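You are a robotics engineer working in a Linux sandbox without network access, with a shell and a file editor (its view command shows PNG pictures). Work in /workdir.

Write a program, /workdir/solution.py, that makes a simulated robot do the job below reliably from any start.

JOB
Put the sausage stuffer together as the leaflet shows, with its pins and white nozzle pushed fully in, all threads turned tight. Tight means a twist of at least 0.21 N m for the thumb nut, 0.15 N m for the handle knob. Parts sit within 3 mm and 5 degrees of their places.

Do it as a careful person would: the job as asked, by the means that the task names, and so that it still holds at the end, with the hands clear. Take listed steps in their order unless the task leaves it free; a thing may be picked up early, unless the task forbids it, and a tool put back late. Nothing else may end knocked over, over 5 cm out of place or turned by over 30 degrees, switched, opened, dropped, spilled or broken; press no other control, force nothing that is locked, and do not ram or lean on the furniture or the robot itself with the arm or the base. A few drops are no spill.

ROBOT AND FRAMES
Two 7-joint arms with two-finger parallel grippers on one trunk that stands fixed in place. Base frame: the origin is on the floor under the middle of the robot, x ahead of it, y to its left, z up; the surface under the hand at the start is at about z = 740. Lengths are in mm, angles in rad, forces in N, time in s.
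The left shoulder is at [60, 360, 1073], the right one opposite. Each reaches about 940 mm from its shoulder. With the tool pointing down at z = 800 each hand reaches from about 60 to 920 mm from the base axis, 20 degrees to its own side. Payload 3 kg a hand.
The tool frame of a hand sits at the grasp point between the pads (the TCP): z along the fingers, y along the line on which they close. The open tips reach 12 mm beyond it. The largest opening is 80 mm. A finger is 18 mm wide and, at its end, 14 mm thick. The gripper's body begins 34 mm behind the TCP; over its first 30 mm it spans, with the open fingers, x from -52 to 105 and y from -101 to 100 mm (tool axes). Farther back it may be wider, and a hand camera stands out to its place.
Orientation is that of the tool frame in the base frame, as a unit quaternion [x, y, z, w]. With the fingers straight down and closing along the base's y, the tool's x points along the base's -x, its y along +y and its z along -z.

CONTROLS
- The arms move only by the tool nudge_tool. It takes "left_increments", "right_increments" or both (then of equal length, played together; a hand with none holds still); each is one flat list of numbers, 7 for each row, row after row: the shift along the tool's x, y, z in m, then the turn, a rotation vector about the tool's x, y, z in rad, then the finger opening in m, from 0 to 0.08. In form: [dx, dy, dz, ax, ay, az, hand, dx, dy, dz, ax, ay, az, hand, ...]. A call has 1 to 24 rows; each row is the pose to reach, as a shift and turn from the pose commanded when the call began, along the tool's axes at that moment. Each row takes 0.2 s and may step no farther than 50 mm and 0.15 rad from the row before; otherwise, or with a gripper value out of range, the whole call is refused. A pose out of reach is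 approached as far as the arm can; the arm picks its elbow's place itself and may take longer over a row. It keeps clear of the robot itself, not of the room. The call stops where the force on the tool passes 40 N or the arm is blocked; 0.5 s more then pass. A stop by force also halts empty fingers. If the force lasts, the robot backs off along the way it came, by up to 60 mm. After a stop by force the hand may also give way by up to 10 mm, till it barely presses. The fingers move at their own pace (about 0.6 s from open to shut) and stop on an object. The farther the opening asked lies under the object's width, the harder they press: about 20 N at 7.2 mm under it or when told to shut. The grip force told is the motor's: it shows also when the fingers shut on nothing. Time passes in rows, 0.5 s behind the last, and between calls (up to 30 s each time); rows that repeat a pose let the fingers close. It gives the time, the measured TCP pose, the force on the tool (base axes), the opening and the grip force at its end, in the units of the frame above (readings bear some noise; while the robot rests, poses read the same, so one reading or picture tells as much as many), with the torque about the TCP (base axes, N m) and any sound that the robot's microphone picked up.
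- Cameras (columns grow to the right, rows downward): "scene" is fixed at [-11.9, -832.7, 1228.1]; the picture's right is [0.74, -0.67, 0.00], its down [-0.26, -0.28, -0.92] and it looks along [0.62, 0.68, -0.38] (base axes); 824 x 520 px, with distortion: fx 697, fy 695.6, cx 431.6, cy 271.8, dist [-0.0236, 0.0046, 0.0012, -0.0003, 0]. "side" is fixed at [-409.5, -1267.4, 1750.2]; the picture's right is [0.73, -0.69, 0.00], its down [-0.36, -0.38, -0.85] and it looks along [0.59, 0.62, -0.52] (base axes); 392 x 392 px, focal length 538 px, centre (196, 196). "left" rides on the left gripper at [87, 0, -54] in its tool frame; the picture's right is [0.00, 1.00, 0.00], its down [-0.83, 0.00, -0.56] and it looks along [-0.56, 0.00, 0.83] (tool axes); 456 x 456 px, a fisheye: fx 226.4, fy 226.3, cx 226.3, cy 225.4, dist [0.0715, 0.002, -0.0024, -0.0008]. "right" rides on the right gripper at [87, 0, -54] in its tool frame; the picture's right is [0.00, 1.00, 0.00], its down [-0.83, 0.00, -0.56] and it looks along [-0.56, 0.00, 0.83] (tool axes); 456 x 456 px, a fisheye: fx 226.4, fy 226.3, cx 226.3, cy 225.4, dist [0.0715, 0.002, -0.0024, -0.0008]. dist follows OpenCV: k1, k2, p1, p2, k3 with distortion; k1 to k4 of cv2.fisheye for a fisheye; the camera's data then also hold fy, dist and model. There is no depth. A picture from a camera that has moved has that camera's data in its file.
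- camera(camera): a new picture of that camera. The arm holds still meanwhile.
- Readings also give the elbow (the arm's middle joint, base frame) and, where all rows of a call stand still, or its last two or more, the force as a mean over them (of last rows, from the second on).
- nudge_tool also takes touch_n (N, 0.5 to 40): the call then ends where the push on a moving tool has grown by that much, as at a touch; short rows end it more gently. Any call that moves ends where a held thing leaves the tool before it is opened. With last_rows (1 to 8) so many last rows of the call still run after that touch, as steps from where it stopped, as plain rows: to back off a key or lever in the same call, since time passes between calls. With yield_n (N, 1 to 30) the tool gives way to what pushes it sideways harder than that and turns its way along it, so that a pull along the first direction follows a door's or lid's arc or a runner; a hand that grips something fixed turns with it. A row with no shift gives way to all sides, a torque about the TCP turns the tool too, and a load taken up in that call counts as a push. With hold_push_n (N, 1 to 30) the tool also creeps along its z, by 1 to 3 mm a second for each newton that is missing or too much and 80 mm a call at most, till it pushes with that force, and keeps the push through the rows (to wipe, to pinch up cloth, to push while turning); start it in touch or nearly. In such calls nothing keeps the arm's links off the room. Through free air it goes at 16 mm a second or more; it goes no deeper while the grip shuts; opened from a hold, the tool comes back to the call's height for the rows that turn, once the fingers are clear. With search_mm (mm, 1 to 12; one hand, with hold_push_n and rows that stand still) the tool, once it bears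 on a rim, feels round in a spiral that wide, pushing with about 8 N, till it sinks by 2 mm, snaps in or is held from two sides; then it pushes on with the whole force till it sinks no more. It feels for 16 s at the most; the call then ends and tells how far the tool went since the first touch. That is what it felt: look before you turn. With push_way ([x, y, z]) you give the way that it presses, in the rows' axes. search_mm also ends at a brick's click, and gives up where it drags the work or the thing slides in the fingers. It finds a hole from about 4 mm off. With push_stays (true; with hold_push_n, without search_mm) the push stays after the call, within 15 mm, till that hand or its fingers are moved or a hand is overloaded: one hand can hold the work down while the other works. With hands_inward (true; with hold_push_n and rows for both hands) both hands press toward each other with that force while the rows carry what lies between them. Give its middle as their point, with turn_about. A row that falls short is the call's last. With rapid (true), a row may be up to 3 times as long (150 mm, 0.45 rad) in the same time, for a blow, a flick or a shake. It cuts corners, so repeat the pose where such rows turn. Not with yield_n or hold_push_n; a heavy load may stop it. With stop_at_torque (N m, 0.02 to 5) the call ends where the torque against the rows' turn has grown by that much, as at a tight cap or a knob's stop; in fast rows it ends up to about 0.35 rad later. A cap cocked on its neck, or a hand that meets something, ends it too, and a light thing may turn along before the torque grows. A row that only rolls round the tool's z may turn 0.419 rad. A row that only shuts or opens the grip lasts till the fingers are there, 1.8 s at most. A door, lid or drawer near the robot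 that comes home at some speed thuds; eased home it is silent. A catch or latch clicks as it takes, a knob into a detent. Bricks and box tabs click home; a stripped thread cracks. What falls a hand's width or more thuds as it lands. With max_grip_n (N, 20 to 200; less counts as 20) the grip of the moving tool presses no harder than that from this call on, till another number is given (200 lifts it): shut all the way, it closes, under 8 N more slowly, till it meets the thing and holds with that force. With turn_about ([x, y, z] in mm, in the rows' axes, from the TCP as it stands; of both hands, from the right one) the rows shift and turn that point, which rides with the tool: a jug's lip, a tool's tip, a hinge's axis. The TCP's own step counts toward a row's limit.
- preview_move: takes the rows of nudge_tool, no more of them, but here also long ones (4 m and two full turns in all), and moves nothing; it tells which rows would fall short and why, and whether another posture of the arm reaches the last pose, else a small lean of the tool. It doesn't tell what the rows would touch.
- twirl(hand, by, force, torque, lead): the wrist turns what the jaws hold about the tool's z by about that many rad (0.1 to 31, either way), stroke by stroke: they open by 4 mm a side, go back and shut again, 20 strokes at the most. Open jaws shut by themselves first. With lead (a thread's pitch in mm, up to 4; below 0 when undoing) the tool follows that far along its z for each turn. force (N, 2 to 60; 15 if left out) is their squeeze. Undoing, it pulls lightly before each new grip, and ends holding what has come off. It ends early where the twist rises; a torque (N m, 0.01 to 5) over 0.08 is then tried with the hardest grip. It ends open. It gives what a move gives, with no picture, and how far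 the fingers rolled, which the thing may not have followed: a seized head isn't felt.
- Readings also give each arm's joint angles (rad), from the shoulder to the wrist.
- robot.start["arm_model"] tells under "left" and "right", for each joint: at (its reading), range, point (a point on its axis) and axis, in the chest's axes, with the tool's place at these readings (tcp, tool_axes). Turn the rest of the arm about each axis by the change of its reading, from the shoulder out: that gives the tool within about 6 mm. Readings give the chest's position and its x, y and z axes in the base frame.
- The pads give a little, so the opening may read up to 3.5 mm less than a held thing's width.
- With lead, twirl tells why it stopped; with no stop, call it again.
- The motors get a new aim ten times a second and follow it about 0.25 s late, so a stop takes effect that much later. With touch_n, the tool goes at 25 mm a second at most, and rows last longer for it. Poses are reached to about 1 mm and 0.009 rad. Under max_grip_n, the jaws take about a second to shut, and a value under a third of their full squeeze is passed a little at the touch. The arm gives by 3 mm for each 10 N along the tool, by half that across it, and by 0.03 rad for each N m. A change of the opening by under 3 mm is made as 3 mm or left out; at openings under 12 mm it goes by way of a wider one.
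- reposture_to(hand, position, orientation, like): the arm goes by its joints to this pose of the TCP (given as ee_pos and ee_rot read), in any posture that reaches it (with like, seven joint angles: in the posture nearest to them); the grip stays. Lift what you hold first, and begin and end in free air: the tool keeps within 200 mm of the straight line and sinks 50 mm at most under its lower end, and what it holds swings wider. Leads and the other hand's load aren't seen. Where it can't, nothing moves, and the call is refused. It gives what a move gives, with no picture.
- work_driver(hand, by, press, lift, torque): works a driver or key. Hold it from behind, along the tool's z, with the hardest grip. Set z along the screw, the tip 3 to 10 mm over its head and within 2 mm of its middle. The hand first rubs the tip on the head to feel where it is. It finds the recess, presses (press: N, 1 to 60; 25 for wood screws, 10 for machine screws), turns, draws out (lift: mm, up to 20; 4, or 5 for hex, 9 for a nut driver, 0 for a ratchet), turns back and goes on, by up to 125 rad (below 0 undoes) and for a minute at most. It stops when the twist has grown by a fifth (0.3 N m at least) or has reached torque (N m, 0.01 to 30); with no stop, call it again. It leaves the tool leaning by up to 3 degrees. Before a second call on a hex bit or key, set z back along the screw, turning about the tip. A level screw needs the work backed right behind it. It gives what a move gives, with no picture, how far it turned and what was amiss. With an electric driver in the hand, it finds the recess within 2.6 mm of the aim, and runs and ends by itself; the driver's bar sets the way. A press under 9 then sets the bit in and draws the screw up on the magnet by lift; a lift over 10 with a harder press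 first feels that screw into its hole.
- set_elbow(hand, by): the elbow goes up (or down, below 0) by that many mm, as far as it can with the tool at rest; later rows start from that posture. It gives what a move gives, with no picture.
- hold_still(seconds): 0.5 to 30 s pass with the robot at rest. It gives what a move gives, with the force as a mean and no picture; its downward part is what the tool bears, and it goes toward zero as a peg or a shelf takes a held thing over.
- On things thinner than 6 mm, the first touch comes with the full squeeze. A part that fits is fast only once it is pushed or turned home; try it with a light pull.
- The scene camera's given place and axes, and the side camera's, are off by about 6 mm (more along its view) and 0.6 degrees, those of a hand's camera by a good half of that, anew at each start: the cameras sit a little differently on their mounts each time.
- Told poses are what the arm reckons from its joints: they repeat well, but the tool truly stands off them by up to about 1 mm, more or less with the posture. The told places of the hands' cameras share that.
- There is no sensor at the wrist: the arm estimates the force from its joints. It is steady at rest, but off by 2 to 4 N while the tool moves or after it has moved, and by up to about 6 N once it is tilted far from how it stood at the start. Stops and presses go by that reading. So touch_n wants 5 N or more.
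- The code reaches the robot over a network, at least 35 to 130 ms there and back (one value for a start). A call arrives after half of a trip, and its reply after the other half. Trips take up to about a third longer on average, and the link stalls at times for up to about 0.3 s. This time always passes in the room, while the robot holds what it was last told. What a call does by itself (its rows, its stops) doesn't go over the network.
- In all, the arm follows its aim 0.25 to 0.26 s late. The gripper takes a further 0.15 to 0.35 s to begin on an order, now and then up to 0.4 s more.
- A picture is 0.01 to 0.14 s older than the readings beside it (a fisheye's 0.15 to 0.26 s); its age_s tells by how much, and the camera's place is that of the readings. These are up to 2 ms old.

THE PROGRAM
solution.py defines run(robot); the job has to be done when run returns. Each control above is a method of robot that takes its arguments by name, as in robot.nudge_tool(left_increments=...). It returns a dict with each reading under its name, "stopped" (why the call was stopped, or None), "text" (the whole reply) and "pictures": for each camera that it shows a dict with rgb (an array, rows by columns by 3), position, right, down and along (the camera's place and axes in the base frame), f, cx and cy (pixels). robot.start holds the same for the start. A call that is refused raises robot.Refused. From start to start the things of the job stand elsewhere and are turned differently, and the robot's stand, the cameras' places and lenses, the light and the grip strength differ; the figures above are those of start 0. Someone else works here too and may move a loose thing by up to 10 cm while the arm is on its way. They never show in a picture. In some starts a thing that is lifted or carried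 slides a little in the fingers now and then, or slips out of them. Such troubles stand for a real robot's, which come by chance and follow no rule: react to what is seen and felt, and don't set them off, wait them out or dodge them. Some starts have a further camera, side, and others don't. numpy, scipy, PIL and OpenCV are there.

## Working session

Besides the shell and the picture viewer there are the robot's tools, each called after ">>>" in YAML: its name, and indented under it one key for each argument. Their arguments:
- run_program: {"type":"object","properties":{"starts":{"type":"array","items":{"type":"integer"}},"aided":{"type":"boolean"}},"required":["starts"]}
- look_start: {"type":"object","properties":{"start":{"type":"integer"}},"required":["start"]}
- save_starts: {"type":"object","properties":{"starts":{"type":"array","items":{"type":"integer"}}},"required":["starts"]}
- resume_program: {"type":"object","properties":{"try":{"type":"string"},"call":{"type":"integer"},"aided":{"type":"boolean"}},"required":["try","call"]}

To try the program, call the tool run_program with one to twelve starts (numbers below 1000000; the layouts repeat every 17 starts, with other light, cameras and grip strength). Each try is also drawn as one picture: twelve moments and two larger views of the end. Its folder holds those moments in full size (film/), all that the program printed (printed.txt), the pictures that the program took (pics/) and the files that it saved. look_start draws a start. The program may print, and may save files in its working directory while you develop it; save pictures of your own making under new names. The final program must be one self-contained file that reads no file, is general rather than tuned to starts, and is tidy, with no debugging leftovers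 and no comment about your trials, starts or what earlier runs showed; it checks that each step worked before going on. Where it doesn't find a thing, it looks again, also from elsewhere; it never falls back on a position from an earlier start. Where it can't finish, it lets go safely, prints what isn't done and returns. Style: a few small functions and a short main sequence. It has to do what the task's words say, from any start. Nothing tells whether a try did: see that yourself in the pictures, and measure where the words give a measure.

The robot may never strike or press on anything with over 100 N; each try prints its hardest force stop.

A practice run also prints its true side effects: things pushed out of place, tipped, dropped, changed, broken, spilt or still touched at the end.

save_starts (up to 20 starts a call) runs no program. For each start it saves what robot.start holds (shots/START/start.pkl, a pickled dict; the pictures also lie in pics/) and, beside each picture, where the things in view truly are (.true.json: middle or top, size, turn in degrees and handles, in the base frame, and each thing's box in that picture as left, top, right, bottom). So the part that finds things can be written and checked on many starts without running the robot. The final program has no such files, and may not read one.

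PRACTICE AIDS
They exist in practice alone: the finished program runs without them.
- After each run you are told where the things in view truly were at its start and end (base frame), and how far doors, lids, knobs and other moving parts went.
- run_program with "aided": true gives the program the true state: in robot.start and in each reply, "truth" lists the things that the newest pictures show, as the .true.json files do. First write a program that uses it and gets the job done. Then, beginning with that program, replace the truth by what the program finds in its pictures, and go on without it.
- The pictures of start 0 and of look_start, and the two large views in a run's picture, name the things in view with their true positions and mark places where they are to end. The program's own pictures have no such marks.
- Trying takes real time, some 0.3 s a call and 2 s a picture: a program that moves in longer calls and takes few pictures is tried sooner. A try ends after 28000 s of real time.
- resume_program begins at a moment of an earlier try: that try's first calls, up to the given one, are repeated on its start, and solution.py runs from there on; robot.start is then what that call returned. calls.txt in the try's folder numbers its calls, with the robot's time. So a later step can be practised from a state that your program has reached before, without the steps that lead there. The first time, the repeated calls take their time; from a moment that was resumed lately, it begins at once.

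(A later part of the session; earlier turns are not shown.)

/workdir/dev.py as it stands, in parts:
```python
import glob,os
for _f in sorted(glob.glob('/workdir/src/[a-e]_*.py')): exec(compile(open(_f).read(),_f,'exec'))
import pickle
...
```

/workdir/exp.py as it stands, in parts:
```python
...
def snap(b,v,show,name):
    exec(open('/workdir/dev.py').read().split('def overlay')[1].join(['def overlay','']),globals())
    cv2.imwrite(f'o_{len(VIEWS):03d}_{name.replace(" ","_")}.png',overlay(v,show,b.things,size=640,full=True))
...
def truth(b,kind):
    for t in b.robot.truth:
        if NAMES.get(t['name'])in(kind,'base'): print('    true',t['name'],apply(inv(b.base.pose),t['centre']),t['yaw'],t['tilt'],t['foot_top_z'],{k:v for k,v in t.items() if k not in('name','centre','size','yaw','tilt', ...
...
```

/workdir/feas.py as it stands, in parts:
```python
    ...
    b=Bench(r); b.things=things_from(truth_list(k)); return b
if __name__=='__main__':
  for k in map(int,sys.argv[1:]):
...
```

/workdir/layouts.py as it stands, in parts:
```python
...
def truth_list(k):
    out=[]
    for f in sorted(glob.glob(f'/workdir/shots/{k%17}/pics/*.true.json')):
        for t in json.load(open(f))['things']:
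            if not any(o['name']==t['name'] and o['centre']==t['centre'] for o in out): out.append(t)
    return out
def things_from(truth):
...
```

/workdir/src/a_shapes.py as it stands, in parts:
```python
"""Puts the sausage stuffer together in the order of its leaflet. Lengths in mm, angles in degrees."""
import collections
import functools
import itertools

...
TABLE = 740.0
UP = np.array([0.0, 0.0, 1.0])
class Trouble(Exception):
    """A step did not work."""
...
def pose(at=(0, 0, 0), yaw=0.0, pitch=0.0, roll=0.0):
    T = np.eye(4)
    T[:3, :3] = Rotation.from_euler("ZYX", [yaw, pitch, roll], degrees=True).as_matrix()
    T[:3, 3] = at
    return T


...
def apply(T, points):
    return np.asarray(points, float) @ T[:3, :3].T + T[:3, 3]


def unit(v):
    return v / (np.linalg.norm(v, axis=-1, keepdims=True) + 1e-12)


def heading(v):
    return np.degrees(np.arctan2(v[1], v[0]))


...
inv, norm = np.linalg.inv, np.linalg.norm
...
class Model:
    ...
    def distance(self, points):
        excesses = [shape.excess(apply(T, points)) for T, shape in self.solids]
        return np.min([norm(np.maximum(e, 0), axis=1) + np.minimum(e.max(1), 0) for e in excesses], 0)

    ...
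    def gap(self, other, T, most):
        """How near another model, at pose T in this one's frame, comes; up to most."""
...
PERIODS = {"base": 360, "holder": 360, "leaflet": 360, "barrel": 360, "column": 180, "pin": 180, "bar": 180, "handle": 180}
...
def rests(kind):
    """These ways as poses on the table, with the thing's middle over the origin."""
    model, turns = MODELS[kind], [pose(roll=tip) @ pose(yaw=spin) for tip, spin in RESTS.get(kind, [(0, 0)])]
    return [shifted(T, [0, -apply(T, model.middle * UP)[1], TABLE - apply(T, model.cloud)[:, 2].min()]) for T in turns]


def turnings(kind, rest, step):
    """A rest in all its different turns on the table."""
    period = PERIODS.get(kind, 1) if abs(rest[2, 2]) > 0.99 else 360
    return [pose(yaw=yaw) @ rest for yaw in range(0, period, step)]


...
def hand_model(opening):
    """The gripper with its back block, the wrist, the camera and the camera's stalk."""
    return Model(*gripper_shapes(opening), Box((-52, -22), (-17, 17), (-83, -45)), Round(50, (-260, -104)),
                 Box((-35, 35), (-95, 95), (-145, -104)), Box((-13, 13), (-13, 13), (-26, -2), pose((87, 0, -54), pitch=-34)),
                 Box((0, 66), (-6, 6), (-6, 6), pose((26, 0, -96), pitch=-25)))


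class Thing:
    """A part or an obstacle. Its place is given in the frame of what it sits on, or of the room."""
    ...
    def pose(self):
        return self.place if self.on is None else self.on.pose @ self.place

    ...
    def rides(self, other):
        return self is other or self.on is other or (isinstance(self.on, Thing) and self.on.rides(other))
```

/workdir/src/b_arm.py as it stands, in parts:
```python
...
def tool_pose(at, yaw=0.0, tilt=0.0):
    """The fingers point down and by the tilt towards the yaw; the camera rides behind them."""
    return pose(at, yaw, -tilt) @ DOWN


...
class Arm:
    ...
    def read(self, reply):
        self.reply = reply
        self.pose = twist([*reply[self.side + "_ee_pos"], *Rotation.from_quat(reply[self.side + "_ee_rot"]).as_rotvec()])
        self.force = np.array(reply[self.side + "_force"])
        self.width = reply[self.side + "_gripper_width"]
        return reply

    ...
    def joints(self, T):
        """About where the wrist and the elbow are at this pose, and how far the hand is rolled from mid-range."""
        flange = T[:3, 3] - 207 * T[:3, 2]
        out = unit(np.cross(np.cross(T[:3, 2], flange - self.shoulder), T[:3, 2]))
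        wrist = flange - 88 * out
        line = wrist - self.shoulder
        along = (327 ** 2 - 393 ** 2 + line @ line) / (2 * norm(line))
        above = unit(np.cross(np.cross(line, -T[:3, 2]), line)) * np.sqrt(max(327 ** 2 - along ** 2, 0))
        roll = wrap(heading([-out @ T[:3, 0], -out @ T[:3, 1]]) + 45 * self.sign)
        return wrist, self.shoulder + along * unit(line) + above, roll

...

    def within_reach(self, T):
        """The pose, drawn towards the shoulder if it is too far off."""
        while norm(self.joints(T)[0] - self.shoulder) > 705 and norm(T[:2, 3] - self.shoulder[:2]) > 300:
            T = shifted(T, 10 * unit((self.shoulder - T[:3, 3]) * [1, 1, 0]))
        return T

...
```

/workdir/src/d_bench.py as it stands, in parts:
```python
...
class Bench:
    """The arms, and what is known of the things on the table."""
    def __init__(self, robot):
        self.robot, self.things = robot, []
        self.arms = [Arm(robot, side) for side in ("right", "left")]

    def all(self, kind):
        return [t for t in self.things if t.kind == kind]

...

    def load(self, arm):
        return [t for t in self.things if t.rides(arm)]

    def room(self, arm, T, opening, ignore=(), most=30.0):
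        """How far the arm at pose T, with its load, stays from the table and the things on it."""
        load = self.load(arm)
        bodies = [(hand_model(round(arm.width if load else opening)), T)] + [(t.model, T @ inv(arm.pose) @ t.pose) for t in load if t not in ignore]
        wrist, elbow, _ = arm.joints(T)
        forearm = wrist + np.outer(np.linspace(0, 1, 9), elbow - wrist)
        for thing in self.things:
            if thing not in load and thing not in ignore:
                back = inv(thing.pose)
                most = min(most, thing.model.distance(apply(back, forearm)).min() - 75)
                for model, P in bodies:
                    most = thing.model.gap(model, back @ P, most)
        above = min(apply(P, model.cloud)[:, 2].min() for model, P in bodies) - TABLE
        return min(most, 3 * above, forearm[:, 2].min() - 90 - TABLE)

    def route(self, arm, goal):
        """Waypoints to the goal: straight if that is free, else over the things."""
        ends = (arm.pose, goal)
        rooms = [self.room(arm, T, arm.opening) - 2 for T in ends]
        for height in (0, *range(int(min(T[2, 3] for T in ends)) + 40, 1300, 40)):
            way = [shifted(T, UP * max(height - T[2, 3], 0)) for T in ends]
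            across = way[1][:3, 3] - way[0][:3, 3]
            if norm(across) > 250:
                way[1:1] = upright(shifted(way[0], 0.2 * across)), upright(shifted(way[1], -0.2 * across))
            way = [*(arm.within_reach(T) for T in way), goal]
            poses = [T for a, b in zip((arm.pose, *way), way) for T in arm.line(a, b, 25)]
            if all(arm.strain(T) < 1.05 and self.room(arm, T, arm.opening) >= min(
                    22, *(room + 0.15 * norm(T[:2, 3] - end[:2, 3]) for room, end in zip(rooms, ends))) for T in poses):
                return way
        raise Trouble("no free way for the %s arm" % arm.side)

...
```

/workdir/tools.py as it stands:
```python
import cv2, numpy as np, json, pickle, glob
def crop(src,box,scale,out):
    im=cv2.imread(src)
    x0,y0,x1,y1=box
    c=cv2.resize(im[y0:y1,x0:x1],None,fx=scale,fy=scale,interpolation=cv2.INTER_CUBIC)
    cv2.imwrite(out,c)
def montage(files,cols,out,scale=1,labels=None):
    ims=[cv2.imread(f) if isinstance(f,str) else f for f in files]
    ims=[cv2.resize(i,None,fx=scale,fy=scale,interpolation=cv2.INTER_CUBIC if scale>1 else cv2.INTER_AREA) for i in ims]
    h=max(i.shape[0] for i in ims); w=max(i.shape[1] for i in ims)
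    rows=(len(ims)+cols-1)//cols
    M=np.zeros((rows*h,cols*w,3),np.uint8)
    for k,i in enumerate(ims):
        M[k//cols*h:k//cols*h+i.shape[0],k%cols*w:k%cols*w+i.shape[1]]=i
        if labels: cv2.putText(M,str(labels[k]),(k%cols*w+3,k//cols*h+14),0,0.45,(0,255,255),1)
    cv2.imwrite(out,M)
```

```bash
cd /workdir
cat > src/f_plan.py <<'E'


# ---------------------------------------------------------------- planning

Hold = collections.namedtuple("Hold", "cost arm grip place tool")
Move = collections.namedtuple("Move", "cost part pick put seat")


def cheapest(options):
    return min((o for o in options if o and o[0] < np.inf), key=lambda o: o[0], default=None)


def discomfort(bench, arm, poses, opening, ignore=(), limit=np.inf):
    """The cost of going through these poses; infinite where the arm would not reach or would touch something."""
    cost = max(map(arm.effort, poses))
    for T in poses:
        room = bench.room(arm, T, opening, ignore, 20) if cost < limit else 0
        cost += (40 / room - 2) / len(poses) if room >= 3 else np.inf
    return cost


def lifting(T):
    return [shifted(T, UP * height) for height in (0, 25, 50)]


def holds(bench, part, place, pairs, motion=lifting, leans=(0,)):
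    """For each pair of an arm and a grip that can, the easiest way to go through a motion with the part at a place."""
    spins, found = [place @ pose(yaw=yaw) for yaw in range(0, 360, PERIODS.get(part.kind, 15))], {}
    for (arm, grip), lean in itertools.product(pairs, leans):
        options = [(P, P @ grip.tool @ pose(pitch=lean)) for P in spins if (P @ grip.tool)[2, 2] < -0.4]
        for P, T in sorted(options, key=lambda option: arm.effort(option[1])):
            limit = found[arm, grip].cost if (arm, grip) in found else np.inf
            cost = lean + discomfort(bench, arm, motion(T), grip.opening, [part], limit - lean)
            if cost < limit:
                found[arm, grip] = Hold(cost, arm, grip, P, T)
    return found


def pick_holds(bench, part):
    return holds(bench, part, part.pose, itertools.product(bench.arms, GRIPS[part.kind] + SPARE_GRIPS.get(part.kind, [])))


def seat_holds(bench, part, seat):
    place = bench.base.pose @ seat.place

    def motion(T):
        poses = [shifted(T, place[:3, 2] * left) for left in np.linspace(seat.short, seat.stroke + 12, 3)]
        return poses + [poses[0] @ pose(yaw=yaw) for yaw in (30, 60) if seat.torque]

    return holds(bench, part, place, itertools.product(bench.arms, GRIPS[seat.kind]), motion)


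def tip_hold(bench, part, seat):
    """The arm and the pose for pushing a part home with the fingertips."""
    tips = [bench.base.pose @ seat.tip @ pose(pitch=lean) for lean in (0, 10)]
    way = (bench.base.pose @ seat.place)[:3, 2]
    return cheapest(Hold(discomfort(bench, arm, [T, shifted(T, 25 * way)], 0, [part]) + k, arm, None, None, T)
                    for arm in bench.arms for k, T in enumerate(tips))


def turn_hold(bench, part, seat, arms, sweep):
    """The arm and the pose from which a nut or knob is turned in strokes of this sweep."""
    def motion(T):
        return [T @ pose(yaw=yaw) for yaw in np.linspace(0, sweep, 7)]

    place = bench.base.pose @ seat.place @ pose(UP * 4)
    return cheapest(holds(bench, part, place, itertools.product(arms, GRIPS[seat.kind]), motion).values())


def direct(bench, part, seat):
    puts = seat_holds(bench, part, seat)
    picks = holds(bench, part, part.pose, puts)
    return cheapest(Move(pick.cost + puts[k].cost + pick.grip.cost, part, pick, puts[k], seat) for k, pick in picks.items())


def free_spots(bench, part, away):
    """Places on the table that are clear of other things, and well away from some points; the best first."""
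    reach = np.hypot(*part.model.half[:2]) if part.model.radius < 70 else part.model.radius / 2
    spots = np.array(list(itertools.product(np.arange(bench.edge + reach + 25, 800, 25), range(-600, 450, 25), [TABLE + 10])))
    gaps = [t.model.distance(apply(inv(t.pose), spots)) - (40 if t.model.half[2] > 40 else 0) for t in bench.things if t is not part]
    gaps = np.min(gaps + [norm(spots[:, :2] - point[:2], axis=1) - 190 for point in away], 0) - reach
    merit = np.where(gaps > 15, np.minimum(gaps, 70) - 0.08 * norm(spots[:, :2] - [560, 0], axis=1), -np.inf)
    while merit.max() > -np.inf:
        spot = spots[merit.argmax()]
        merit[norm(spots - spot, axis=1) < 70] = -np.inf
        yield spot * [1, 1, 0]


def lies_free(bench, part, place):
    return apply(place, part.model.cloud)[:, 0].min() > bench.edge and all(
        t is part or t.model.gap(part.model, inv(t.pose) @ place, 18) >= 18 for t in bench.things)


def transfer(bench, part, away=(), picks=None):
    """A move of the part to a place on the table from which it can go to its seat, or that is a step towards that."""
    seat, later = next(stage for stage in stages(bench, bench.base.pose) if stage[0].kind == part.kind)
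    goals, picks = seat_holds(later, part, seat), picks or pick_holds(bench, part)
    picks = dict(sorted(picks.items(), key=lambda item: item[1].cost + item[1].grip.cost)[:12])
    ways = rests(part.kind)
    now = int(np.argmin([abs(T[2, 2] - part.pose[2, 2]) for T in ways]))
    moves = []
    for spot in itertools.islice(free_spots(bench, part, away), 14):
        for rank, rest in enumerate(ways[:now + 1]):
            for place in (shifted(T, spot) for T in turnings(part.kind, rest, 30)):
                puts = lies_free(bench, part, place) and holds(bench, part, place, picks, leans=(0,) if rank == now else (0, 13))
                if puts:
                    put = min(puts.values(), key=lambda put: put.cost + put.grip.cost + picks[put.arm, put.grip].cost)
                    pick = picks[put.arm, put.grip]
                    next_cost = min((h.cost + h.grip.cost + goals[k].cost for k, h in holds(bench, part, place, goals).items()),
                                    default=100 * (1 + rank) + norm(spot[:2] - [560, 0]) / 10)
                    moves.append(Move(pick.cost + put.cost + put.grip.cost + next_cost, part, pick, put, None))
        if len({tuple(m.put.place[:2, 3].round(-2)) for m in moves if m.cost < 40}) >= 3:
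            break
    return cheapest(moves)


def stages(bench, base_pose):
    """Each seat with the bench as it will be at its turn, less the loose parts."""
    later, base = copy.copy(bench), Thing("base", base_pose)
    later.things = [base, *bench.all("holder"), *bench.all("leaflet")]
    for seat in SEATS:
        yield seat, later
        later = copy.copy(later)
        later.things = [*later.things, Thing(seat.kind, seat.place, base)]


def in_the_way(bench, point, possible):
    """The loose part near a point that keeps something from being possible."""
    fewer = copy.copy(bench)
    near = sorted(bench.loose(), key=lambda t: t.model.distance(apply(inv(t.pose), [point + UP * 60]))[0])[:5]
    for count in range(1, len(near) + 1):
        for blocker in near[count - 1:]:
            fewer.things = [t for t in bench.things if t is not blocker and t not in near[:count - 1]]
            if possible(fewer):
                return blocker


def put_aside(bench, part, away, depth=3):
    """A move that takes the part away from these points, or else the part that keeps it from being picked."""
    if part is None or depth == 0:
        raise Trouble("cannot make room")
    return transfer(bench, part, away) or put_aside(
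        bench, in_the_way(bench, part.pose[:3, 3], lambda fewer: pick_holds(fewer, part)), [*away, part.pose[:3, 3]], depth - 1)


def next_move(bench, seat):
    """The move that fills the seat, or one that prepares for that."""
    parts, place = [t for t in bench.loose() if t.kind == seat.kind], (bench.base.pose @ seat.place)[:3, 3]

    def open_seat(bench):
        return seat_holds(bench, parts[0], seat) and (seat.tip is None or tip_hold(bench, parts[0], seat))

    if not open_seat(bench):
        return put_aside(bench, in_the_way(bench, place, open_seat), [bench.base.pose[:3, 3], place])
    move = cheapest(direct(bench, part, seat) for part in parts) or cheapest(transfer(bench, part) for part in parts)
    return move or put_aside(bench, parts[0], [bench.base.pose[:3, 3]])
E
python - <<'E'
s=open('src/a_shapes.py').read()
s=s.replace("import collections\n","import collections\nimport copy\n")
open('src/a_shapes.py','w').write(s)
s=open('src/b_arm.py').read()
s=s.replace('''    def within_reach''','''    def effort(self, T):
        strain = self.strain(T)
        return 6 * strain ** 2 + (self.joints(T)[2] / 300) ** 2 if strain < 1 else np.inf

    def within_reach''')
s=s.replace('''        flange = T[:3, 3] - 207 * T[:3, 2]
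        out = unit(np.cross(np.cross(T[:3, 2], flange - self.shoulder), T[:3, 2]))
''','''        flange = T[:3, 3] - 207 * T[:3, 2]
        out = across(flange - self.shoulder, T[:3, 2])
''').replace("unit(np.cross(np.cross(line, -T[:3, 2]), line))","across(-T[:3, 2], unit(line))")
open('src/b_arm.py','w').write(s)
s=open('src/a_shapes.py').read()
s=s.replace('''def heading''','''def across(v, axis):
    """The direction of the part of v that is square to a unit axis."""
    return unit(v - (v @ axis) * axis)


def heading''')
open('src/a_shapes.py','w').write(s)
s=open('src/d_bench.py').read()
s=s.replace("        self.robot, self.things = robot, []\n","        self.robot, self.things, self.edge = robot, [], 0.0\n")
s=s.replace('''    def load(self''','''    def loose(self):
        return [t for t in self.things if t.kind in GRIPS and not t.rides(self.base)]

    def load(self''')
a=s.index('        wrist, elbow, _ = arm.joints(T)'); b=s.index('    def route')
s=s[:a]+'''        wrist, elbow, _ = arm.joints(T)
        forearm, base = wrist + np.outer(np.linspace(0, 1, 9), elbow - wrist), self.base
        most = min(most, forearm[:, 2].min() - 90 - TABLE, *(3 * (apply(P, model.cloud)[:, 2].min() - TABLE) for model, P in bodies))
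        for thing in self.things:
            if most > 0 and thing not in load and thing not in ignore:
                back, doubt = inv(thing.pose), 0 if thing.rides(base) or thing.kind == "holder" else 5
                if norm(apply(back, forearm) - thing.model.middle, axis=1).min() < thing.model.radius + 110:
                    most = min(most, thing.model.distance(apply(back, forearm)).min() - 75)
                for model, P in bodies:
                    most = thing.model.gap(model, back @ P, most + doubt) - doubt
        return most

'''+s[b:]
s=s.replace("across = way[1]","span = way[1]").replace("norm(across)","norm(span)").replace("0.2 * across","0.2 * span")
open('src/d_bench.py','w').write(s)
s=open('dev.py').read().replace("[a-e]_*.py","[a-h]_*.py"); open('dev.py','w').write(s)
E
cat > sim.py <<'E'
exec(open('/workdir/dev.py').read())
import time,sys
class FR: pass
def bench_for(k):
    r=FR(); r.start=pickle.load(open(f'/workdir/shots/{k%17}/start.pkl','rb'))
    f=sorted(glob.glob(f'/workdir/runs/*_start{k%17+17}/truth.pkl'))[0]
    b=Bench(r); b.things=things_from(pickle.load(open(f,'rb'))['truth'])
    b.edge=min(apply(t.pose,t.model.cloud)[:,0].min() for t in b.things); return b
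def fails(b,P):
    out=[]
    for seat,later in stages(b,P):
        part=Thing(seat.kind,pose())
        h=cheapest(seat_holds(later,part,seat).values())
        if not h: out.append(seat.kind)
        elif seat.tip is not None and not tip_hold(later,part,seat): out.append(seat.kind+' tip')
        elif seat.kind=='nut' and not turn_hold(later,part,seat,b.arms,135): out.append('nut turn')
    return out
if __name__=='__main__':
  for k in map(int,sys.argv[1:]):
    b=bench_for(k); t0=time.time(); f=fails(b,b.base.pose)
    s=f'{k} base {b.base.pose[:2,3].round()} {heading(b.base.pose[:,0]):.0f} fails {f} {time.time()-t0:.0f}s: '
    try:
      for seat in SEATS:
        for n in range(6):
            m=next_move(b,seat); s+='%s%s:%s%.0f '%('' if m.seat else '>',m.part.kind[:4],m.pick.arm.side[0],m.cost)
            m.part.put(m.put.place,b.base if m.seat else None)
            if m.seat: break
        else: raise Trouble('loop')
    except Trouble as e: s+='TROUBLE %s %s'%(seat.kind,e)
    print(s,'%.0fs'%(time.time()-t0),flush=True)
E
export OMP_NUM_THREADS=1; python sim.py 0 1 2 3 4 > v/o1.txt 2>&1 & python sim.py 5 6 7 8; wait; cat v/o1.txt
```

```text
5 base [743. -25.] -96 fails ['nut turn', 'nut turn'] 1s: yell:l8 colu:l3 colu:l7 pin:l5 >pin:r7 pin:l5 barr:r3 >whit:l4 whit:l2 plun:r6 cove:r2 TROUBLE bar cannot make room 4s
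6 base [713. -76.] -86 fails ['nut turn', 'nut turn'] 1s: yell:l8 colu:l6 colu:l8 pin:r5 TROUBLE pin cannot make room 2s
7 base [736. -75.] 106 fails ['pin', 'pin', 'white nozzle', 'nut turn', 'nut turn'] 1s: yell:l2 colu:l13 colu:l2 TROUBLE pin cannot make room 2s
8 base [ 779. -161.] -88 fails ['nut turn', 'nut turn'] 1s: yell:r9 colu:l10 colu:r10 >plun:r3 pin:r4 pin:r4 barr:r1 whit:r6 plun:r3 cove:r2 >bar:l13 bar:r8 nut:r5 nut:r2 hand:r5 knob:r7  4s
0 base [ 640. -150.] -90 fails ['nut turn', 'nut turn'] 1s: yell:r0 colu:l1 colu:r8 >pin:r8 pin:l4 >barr:r0 >nut:l1 >pin:r7 pin:l7 barr:r0 whit:r3 plun:r0 cove:r2 bar:r10 nut:l1 TROUBLE nut cannot make room 9s
1 base [ 676. -140.] -88 fails ['nut turn', 'nut turn'] 1s: yell:r5 colu:l2 colu:r7 pin:l4 TROUBLE pin cannot make room 2s
2 base [ 623. -170.] 125 fails ['pin', 'white nozzle tip', 'nut turn', 'nut turn'] 1s: yell:r0 colu:r4 colu:l0 TROUBLE pin cannot make room 2s
3 base [679. -27.] -175 fails ['pin tip', 'nut turn', 'nut turn'] 1s: yell:l3 colu:l5 colu:l1 TROUBLE pin cannot make room 2s
4 base [553. -18.] -171 fails ['nut turn', 'nut turn'] 1s: yell:r0 colu:l0 colu:l0 pin:l8 >pin:r10 pin:l4 barr:r0 whit:l4 plun:r0 cove:r2 bar:l8 nut:l1 nut:l1 hand:r2 knob:r1  5s
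```

```bash
cd /workdir; sed -i 's/seat.place @ pose(UP \* 4)/seat.place @ pose(UP * 4, 7.5)/' src/f_plan.py; cat > t1.py <<'E'
exec(open('sim.py').read().split("if __name__")[0])
def why(b,arm,T,o,part):
    return arm.side[0],round(arm.strain(T),2),round(arm.joints(T)[2]),[(t.kind,round(g,1)) for t in b.things if t is not part and (g:=t.model.gap(hand_model(round(o)),inv(t.pose)@T,12))<12]
for k in (1,6,5,0):
    b=bench_for(k)
    try:
      for seat in SEATS:
        for n in range(6):
            m=next_move(b,seat); m.part.put(m.put.place,b.base if m.seat else None)
            if m.seat: break
    except Trouble as e:
        part=[t for t in b.loose() if t.kind==seat.kind][0]; print(k,seat.kind,part.pose[:3,3],'seat',len(seat_holds(b,part,seat)),'picks',len(pick_holds(b,part)),'spots',len(list(free_spots(b,part,[]))))
        print([(t.kind,t.pose[:2,3].round().tolist()) for t in b.loose()])
        for g in (GRIPS[seat.kind]+SPARE_GRIPS.get(seat.kind,[]))[:3]:
            for arm in b.arms: print('  pick',why(b,arm,part.pose@g.tool,g.opening,part),'seat',why(b,arm,b.base.pose@seat.place@g.tool,g.opening,part))
E
python t1.py
```

```text
1 pin [ 783. -255.  748.] seat 2 picks 0 spots 30
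[('pin', [783.0, -255.0]), ('barrel', [778.0, -402.0]), ('plunger', [774.0, -552.0]), ('cover', [625.0, -469.0]), ('bar', [580.0, 130.0]), ('handle', [511.0, 185.0]), ('nut', [469.0, 60.0]), ('nut', [550.0, -277.0]), ('knob', [483.0, -311.0]), ('white nozzle', [651.0, 162.0])]
  pick ('r', np.float64(1.03), -151, [('base', np.float64(-10.3)), ('leaflet', np.float64(-0.7)), ('column', np.float64(-7.8)), ('yellow nozzle', np.float64(-18.9))]) seat ('r', 0, -59, [('base', np.float64(11.2)), ('column', np.float64(-1.1))])
  pick ('l', np.float64(1.92), -12, [('base', np.float64(-10.3)), ('leaflet', np.float64(-0.7)), ('column', np.float64(-7.8)), ('yellow nozzle', np.float64(-18.9))]) seat ('l', np.float64(0.93), 101, [('base', np.float64(11.2)), ('column', np.float64(-1.1))])
  pick ('r', np.float64(0.79), -142, [('base', np.float64(-8.0)), ('leaflet', np.float64(-0.6)), ('column', np.float64(-7.5)), ('yellow nozzle', np.float64(-5.0))]) seat ('r', 0, -55, [('base', np.float64(6.8)), ('column', np.float64(-26.5))])
  pick ('l', np.float64(2.38), -2, [('base', np.float64(-8.0)), ('leaflet', np.float64(-0.6)), ('column', np.float64(-7.5)), ('yellow nozzle', np.float64(-5.0))]) seat ('l', np.float64(1.4), 92, [('base', np.float64(6.8)), ('column', np.float64(-26.5))])
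  pick ('r', np.float64(0.5), 38, [('base', np.float64(-8.0)), ('barrel', np.float64(8.1)), ('leaflet', np.float64(-0.6)), ('column', np.float64(-7.5)), ('yellow nozzle', np.float64(-5.0))]) seat ('r', np.float64(0.36), 125, [('base', np.float64(6.8)), ('column', np.float64(-26.5)), ('yellow nozzle', np.float64(1.0))])
  pick ('l', np.float64(2.38), 178, [('base', np.float64(-8.0)), ('barrel', np.float64(8.1)), ('leaflet', np.float64(-0.6)), ('column', np.float64(-7.5)), ('yellow nozzle', np.float64(-5.0))]) seat ('l', np.float64(1.4), -88, [('base', np.float64(6.8)), ('column', np.float64(-26.5)), ('yellow nozzle', np.float64(1.0))])
6 pin [ 853. -191.  748.] seat 2 picks 0 spots 32
[('pin', [853.0, -191.0]), ('barrel', [833.0, -364.0]), ('plunger', [508.0, -426.0]), ('cover', [684.0, -336.0]), ('bar', [635.0, 224.0]), ('handle', [540.0, 177.0]), ('nut', [545.0, -31.0]), ('nut', [654.0, -244.0]), ('knob', [849.0, -458.0]), ('white nozzle', [759.0, 246.0])]
  pick ('r', np.float64(0.44), -70, [('base', np.float64(-9.2)), ('column', np.float64(-18.8)), ('yellow nozzle', np.float64(-18.9))]) seat ('r', 0, -63, [('base', np.float64(11.2)), ('column', np.float64(-1.1))])
  pick ('l', np.float64(1.89), 80, [('base', np.float64(-9.2)), ('column', np.float64(-18.8)), ('yellow nozzle', np.float64(-18.9))]) seat ('l', np.float64(0.78), 98, [('base', np.float64(11.2)), ('column', np.float64(-1.1))])
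  pick ('r', np.float64(1.07), -64, [('base', np.float64(8.1)), ('column', np.float64(-1.3))]) seat ('r', 0, -58, [('base', np.float64(6.8)), ('column', np.float64(-26.5))])
  pick ('l', np.float64(2.5), 73, [('base', np.float64(8.1)), ('column', np.float64(-1.3))]) seat ('l', np.float64(1.28), 89, [('base', np.float64(6.8)), ('column', np.float64(-26.5))])
  pick ('r', np.float64(1.07), 116, []) seat ('r', np.float64(0.3), 122, [('base', np.float64(6.8)), ('column', np.float64(-26.5)), ('yellow nozzle', np.float64(1.0))])
  pick ('l', np.float64(2.5), -107, []) seat ('l', np.float64(1.28), -91, [('base', np.float64(6.8)), ('column', np.float64(-26.5)), ('yellow nozzle', np.float64(1.0))])
5 bar [873. 230. 740.] seat 1 picks 0 spots 17
[('bar', [873.0, 230.0]), ('handle', [590.0, 71.0]), ('nut', [556.0, -60.0]), ('nut', [556.0, -195.0]), ('knob', [539.0, -398.0])]
  pick ('r', np.float64(2.45), -156, [('holder', np.float64(3.4)), ('leaflet', np.float64(-1.8))]) seat ('r', np.float64(1.12), -155, [('plunger', np.float64(11.1)), ('column', np.float64(-0.2))])
  pick ('l', np.float64(1.64), -26, [('holder', np.float64(3.4)), ('leaflet', np.float64(-1.8))]) seat ('l', np.float64(1.51), -19, [('plunger', np.float64(11.1)), ('column', np.float64(-0.2))])
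  pick ('r', np.float64(2.49), -159, [('holder', np.float64(3.4)), ('leaflet', np.float64(-1.3))]) seat ('r', np.float64(1.18), -157, [('plunger', np.float64(7.7)), ('column', np.float64(4.0))])
  pick ('l', np.float64(1.58), -27, [('holder', np.float64(3.4)), ('leaflet', np.float64(-1.3))]) seat ('l', np.float64(1.43), -19, [('plunger', np.float64(7.7)), ('column', np.float64(4.0))])
  pick ('r', np.float64(2.79), -170, [('holder', np.float64(5.1)), ('leaflet', np.float64(-1.1))]) seat ('r', np.float64(1.37), -165, [('plunger', np.float64(4.2))])
  pick ('l', np.float64(1.39), -34, [('holder', np.float64(5.1)), ('leaflet', np.float64(-1.1))]) seat ('l', np.float64(1.06), -19, [('plunger', np.float64(4.2))])
0 nut [759. -83. 740.] seat 1 picks 0 spots 43
[('handle', [465.0, 115.0]), ('nut', [759.0, -83.0]), ('knob', [473.0, -93.0])]
  pick ('r', np.float64(0.67), -122, [('base', np.float64(10.0)), ('barrel', np.float64(-10.0)), ('cover', np.float64(-5.0)), ('bar', np.float64(5.9))]) seat ('r', np.float64(0.92), -147, [('plunger', np.float64(8.4))])
  pick ('l', np.float64(1.37), 22, [('base', np.float64(10.0)), ('barrel', np.float64(-10.0)), ('cover', np.float64(-5.0)), ('bar', np.float64(5.9))]) seat ('l', np.float64(1.38), 1, [('plunger', np.float64(8.4))])
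  pick ('r', np.float64(0.92), -113, [('base', np.float64(8.4)), ('barrel', np.float64(-7.7)), ('plunger', np.float64(10.5)), ('cover', np.float64(3.2))]) seat ('r', np.float64(0.75), -140, [('bar', np.float64(11.7))])
  pick ('l', np.float64(2.16), 24, [('base', np.float64(8.4)), ('barrel', np.float64(-7.7)), ('plunger', np.float64(10.5)), ('cover', np.float64(3.2))]) seat ('l', np.float64(2.02), 1, [('bar', np.float64(11.7))])
  pick ('r', np.float64(2.04), 148, []) seat ('r', np.float64(0.56), 122, [('plunger', np.float64(2.6)), ('bar', np.float64(2.0))])
  pick ('l', np.float64(2.0), -75, []) seat ('l', np.float64(2.38), -87, [('plunger', np.float64(2.6)), ('bar', np.float64(2.0))])
```

```bash
cd /workdir; cat > t1.py <<'E'
exec(open('sim.py').read().split("if __name__")[0])
b=bench_for(0); b.things=[b.base]
ys=(-250,-130,0,100)
for yaw in map(int,sys.argv[1:]):
    print('yaw %4d'%yaw,' | '.join('x%d: '%x+' '.join(('%-4s'%(''.join(f[0] if ' t' not in f else f[0].upper() for f in fails(b,pose((x,y,TABLE),yaw))) or '.')) for y in ys) for x in(550,650,750)),flush=True)
E
export OMP_NUM_THREADS=1; python t1.py -90 -60 -30 0 30 60 > v/o1.txt 2>&1 & python t1.py 90 120 150 180 -150 -120 > v/o2.txt; wait; cat v/o1.txt v/o2.txt
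cat > t3.py <<'E'
exec(open('sim.py').read().split("if __name__")[0])
for k in range(17):
    b=bench_for(0); T=things_from(truth_list(k)); b.things=[t for t in T if t.kind=='base']
    print(k,[(t.kind,t.pose[:2,3].round().tolist()) for t in T if t.kind in GRIPS and not pick_holds(b,t)],end='; ')
E
python t3.py
```

```text
yaw  -90 x550: p    .    .    .    | x650: .    .    .    .    | x750: .    .    b    .   
yaw  -60 x550: .    .    .    .    | x650: .    .    .    .    | x750: c    c    .    n   
yaw  -30 x550: p    .    .    .    | x650: .    N    .    .    | x750: cN   cN   n    n   
yaw    0 x550: .    .    N    .    | x650: .    .    c    .    | x750: .    n    pn   pn  
yaw   30 x550: .    .    .    .    | x650: .    .    p    pN   | x750: pW   pWn  pWn  pWcn
yaw   60 x550: .    .    .    W    | x650: W    pW   pW   pW   | x750: pw   ppwn ppw  ppw 
yaw   90 x550: .    W    W    W    | x650: W    pW   ppw  pW   | x750: ppw  ppw  ppwb ppw 
yaw  120 x550: p    W    .    .    | x650: pW   pW   pW   pW   | x750: ppwc ppwc ppw  ppwn
yaw  150 x550: p    .    .    .    | x650: pW   pN   p    .    | x750: ppwcN pWcN pWn  pWn 
yaw  180 x550: .    .    N    .    | x650: p    .    c    .    | x750: p    pn   pn   pn  
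yaw -150 x550: .    .    .    .    | x650: .    .    .    N    | x750: .    pn   n    cn  
yaw -120 x550: .    .    .    .    | x650: .    .    .    .    | x750: .    n    .    .   
0 []; 1 [('pin', [783.0, -255.0])]; 2 []; 3 []; 4 []; 5 [('bar', [873.0, 230.0])]; 6 []; 7 []; 8 []; 9 [('handle', [890.0, 225.0])]; 10 []; 11 []; 12 []; 13 []; 14 []; 15 []; 16 []; 
```

```bash
cd /workdir
cat > t1.py <<'E'
exec(open('sim.py').read().split("if __name__")[0])
T=[Thing('base',pose())]+[Thing(s.kind,s.place) for s in SEATS]
for d in (40,45):
  for t in (45,50,55,60,65,70):
    H=tool_pose((d,0,219),180,t); h=hand_model(26)
    g=[(x.kind,round(float(q),1)) for x in T if x.kind!='handle' and (q:=x.model.gap(hand_model(44),inv(x.pose)@H,15))<15]
    print(d,t,g,[round(h.gap(hand_model(40),inv(H)@tool_pose((0,0,246),y,0),30)) for y in range(0,181,15)])
E
python t1.py
```

```text
40 45 [] [-10, -11, -7, -16, -21, -21, -20, -21, -21, -16, -14, -14, -15]
40 50 [] [-5, -6, -4, -12, -21, -21, -21, -21, -21, -12, -6, -12, -13]
40 55 [] [0, -1, 0, -7, -14, -17, -16, -17, -14, -7, 2, -8, -10]
40 60 [] [4, 3, 4, -1, -8, -14, -9, -14, -8, -1, 9, -2, -4]
40 65 [('nut', 13.9)] [9, 7, 8, 5, -6, -14, -7, -14, -6, 5, 11, -3, -2]
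40 70 [('nut', 10.5)] [15, 13, 11, 9, -3, -12, -5, -12, -3, 9, 11, -1, -1]
45 45 [] [-6, -7, -5, -13, -21, -21, -21, -21, -21, -13, -10, -14, -13]
45 50 [] [-1, -3, -1, -9, -17, -21, -20, -21, -17, -9, -3, -8, -9]
45 55 [] [3, 2, 3, -4, -11, -14, -13, -14, -11, -4, 4, -5, -6]
45 60 [] [7, 6, 7, 2, -6, -14, -7, -14, -6, 2, 11, -4, -5]
45 65 [('nut', 13.9)] [13, 11, 12, 7, -3, -14, -6, -14, -3, 7, 13, -4, -4]
45 70 [('nut', 10.5)] [19, 17, 12, 11, -1, -11, -10, -11, -1, 11, 12, 1, 0]
```

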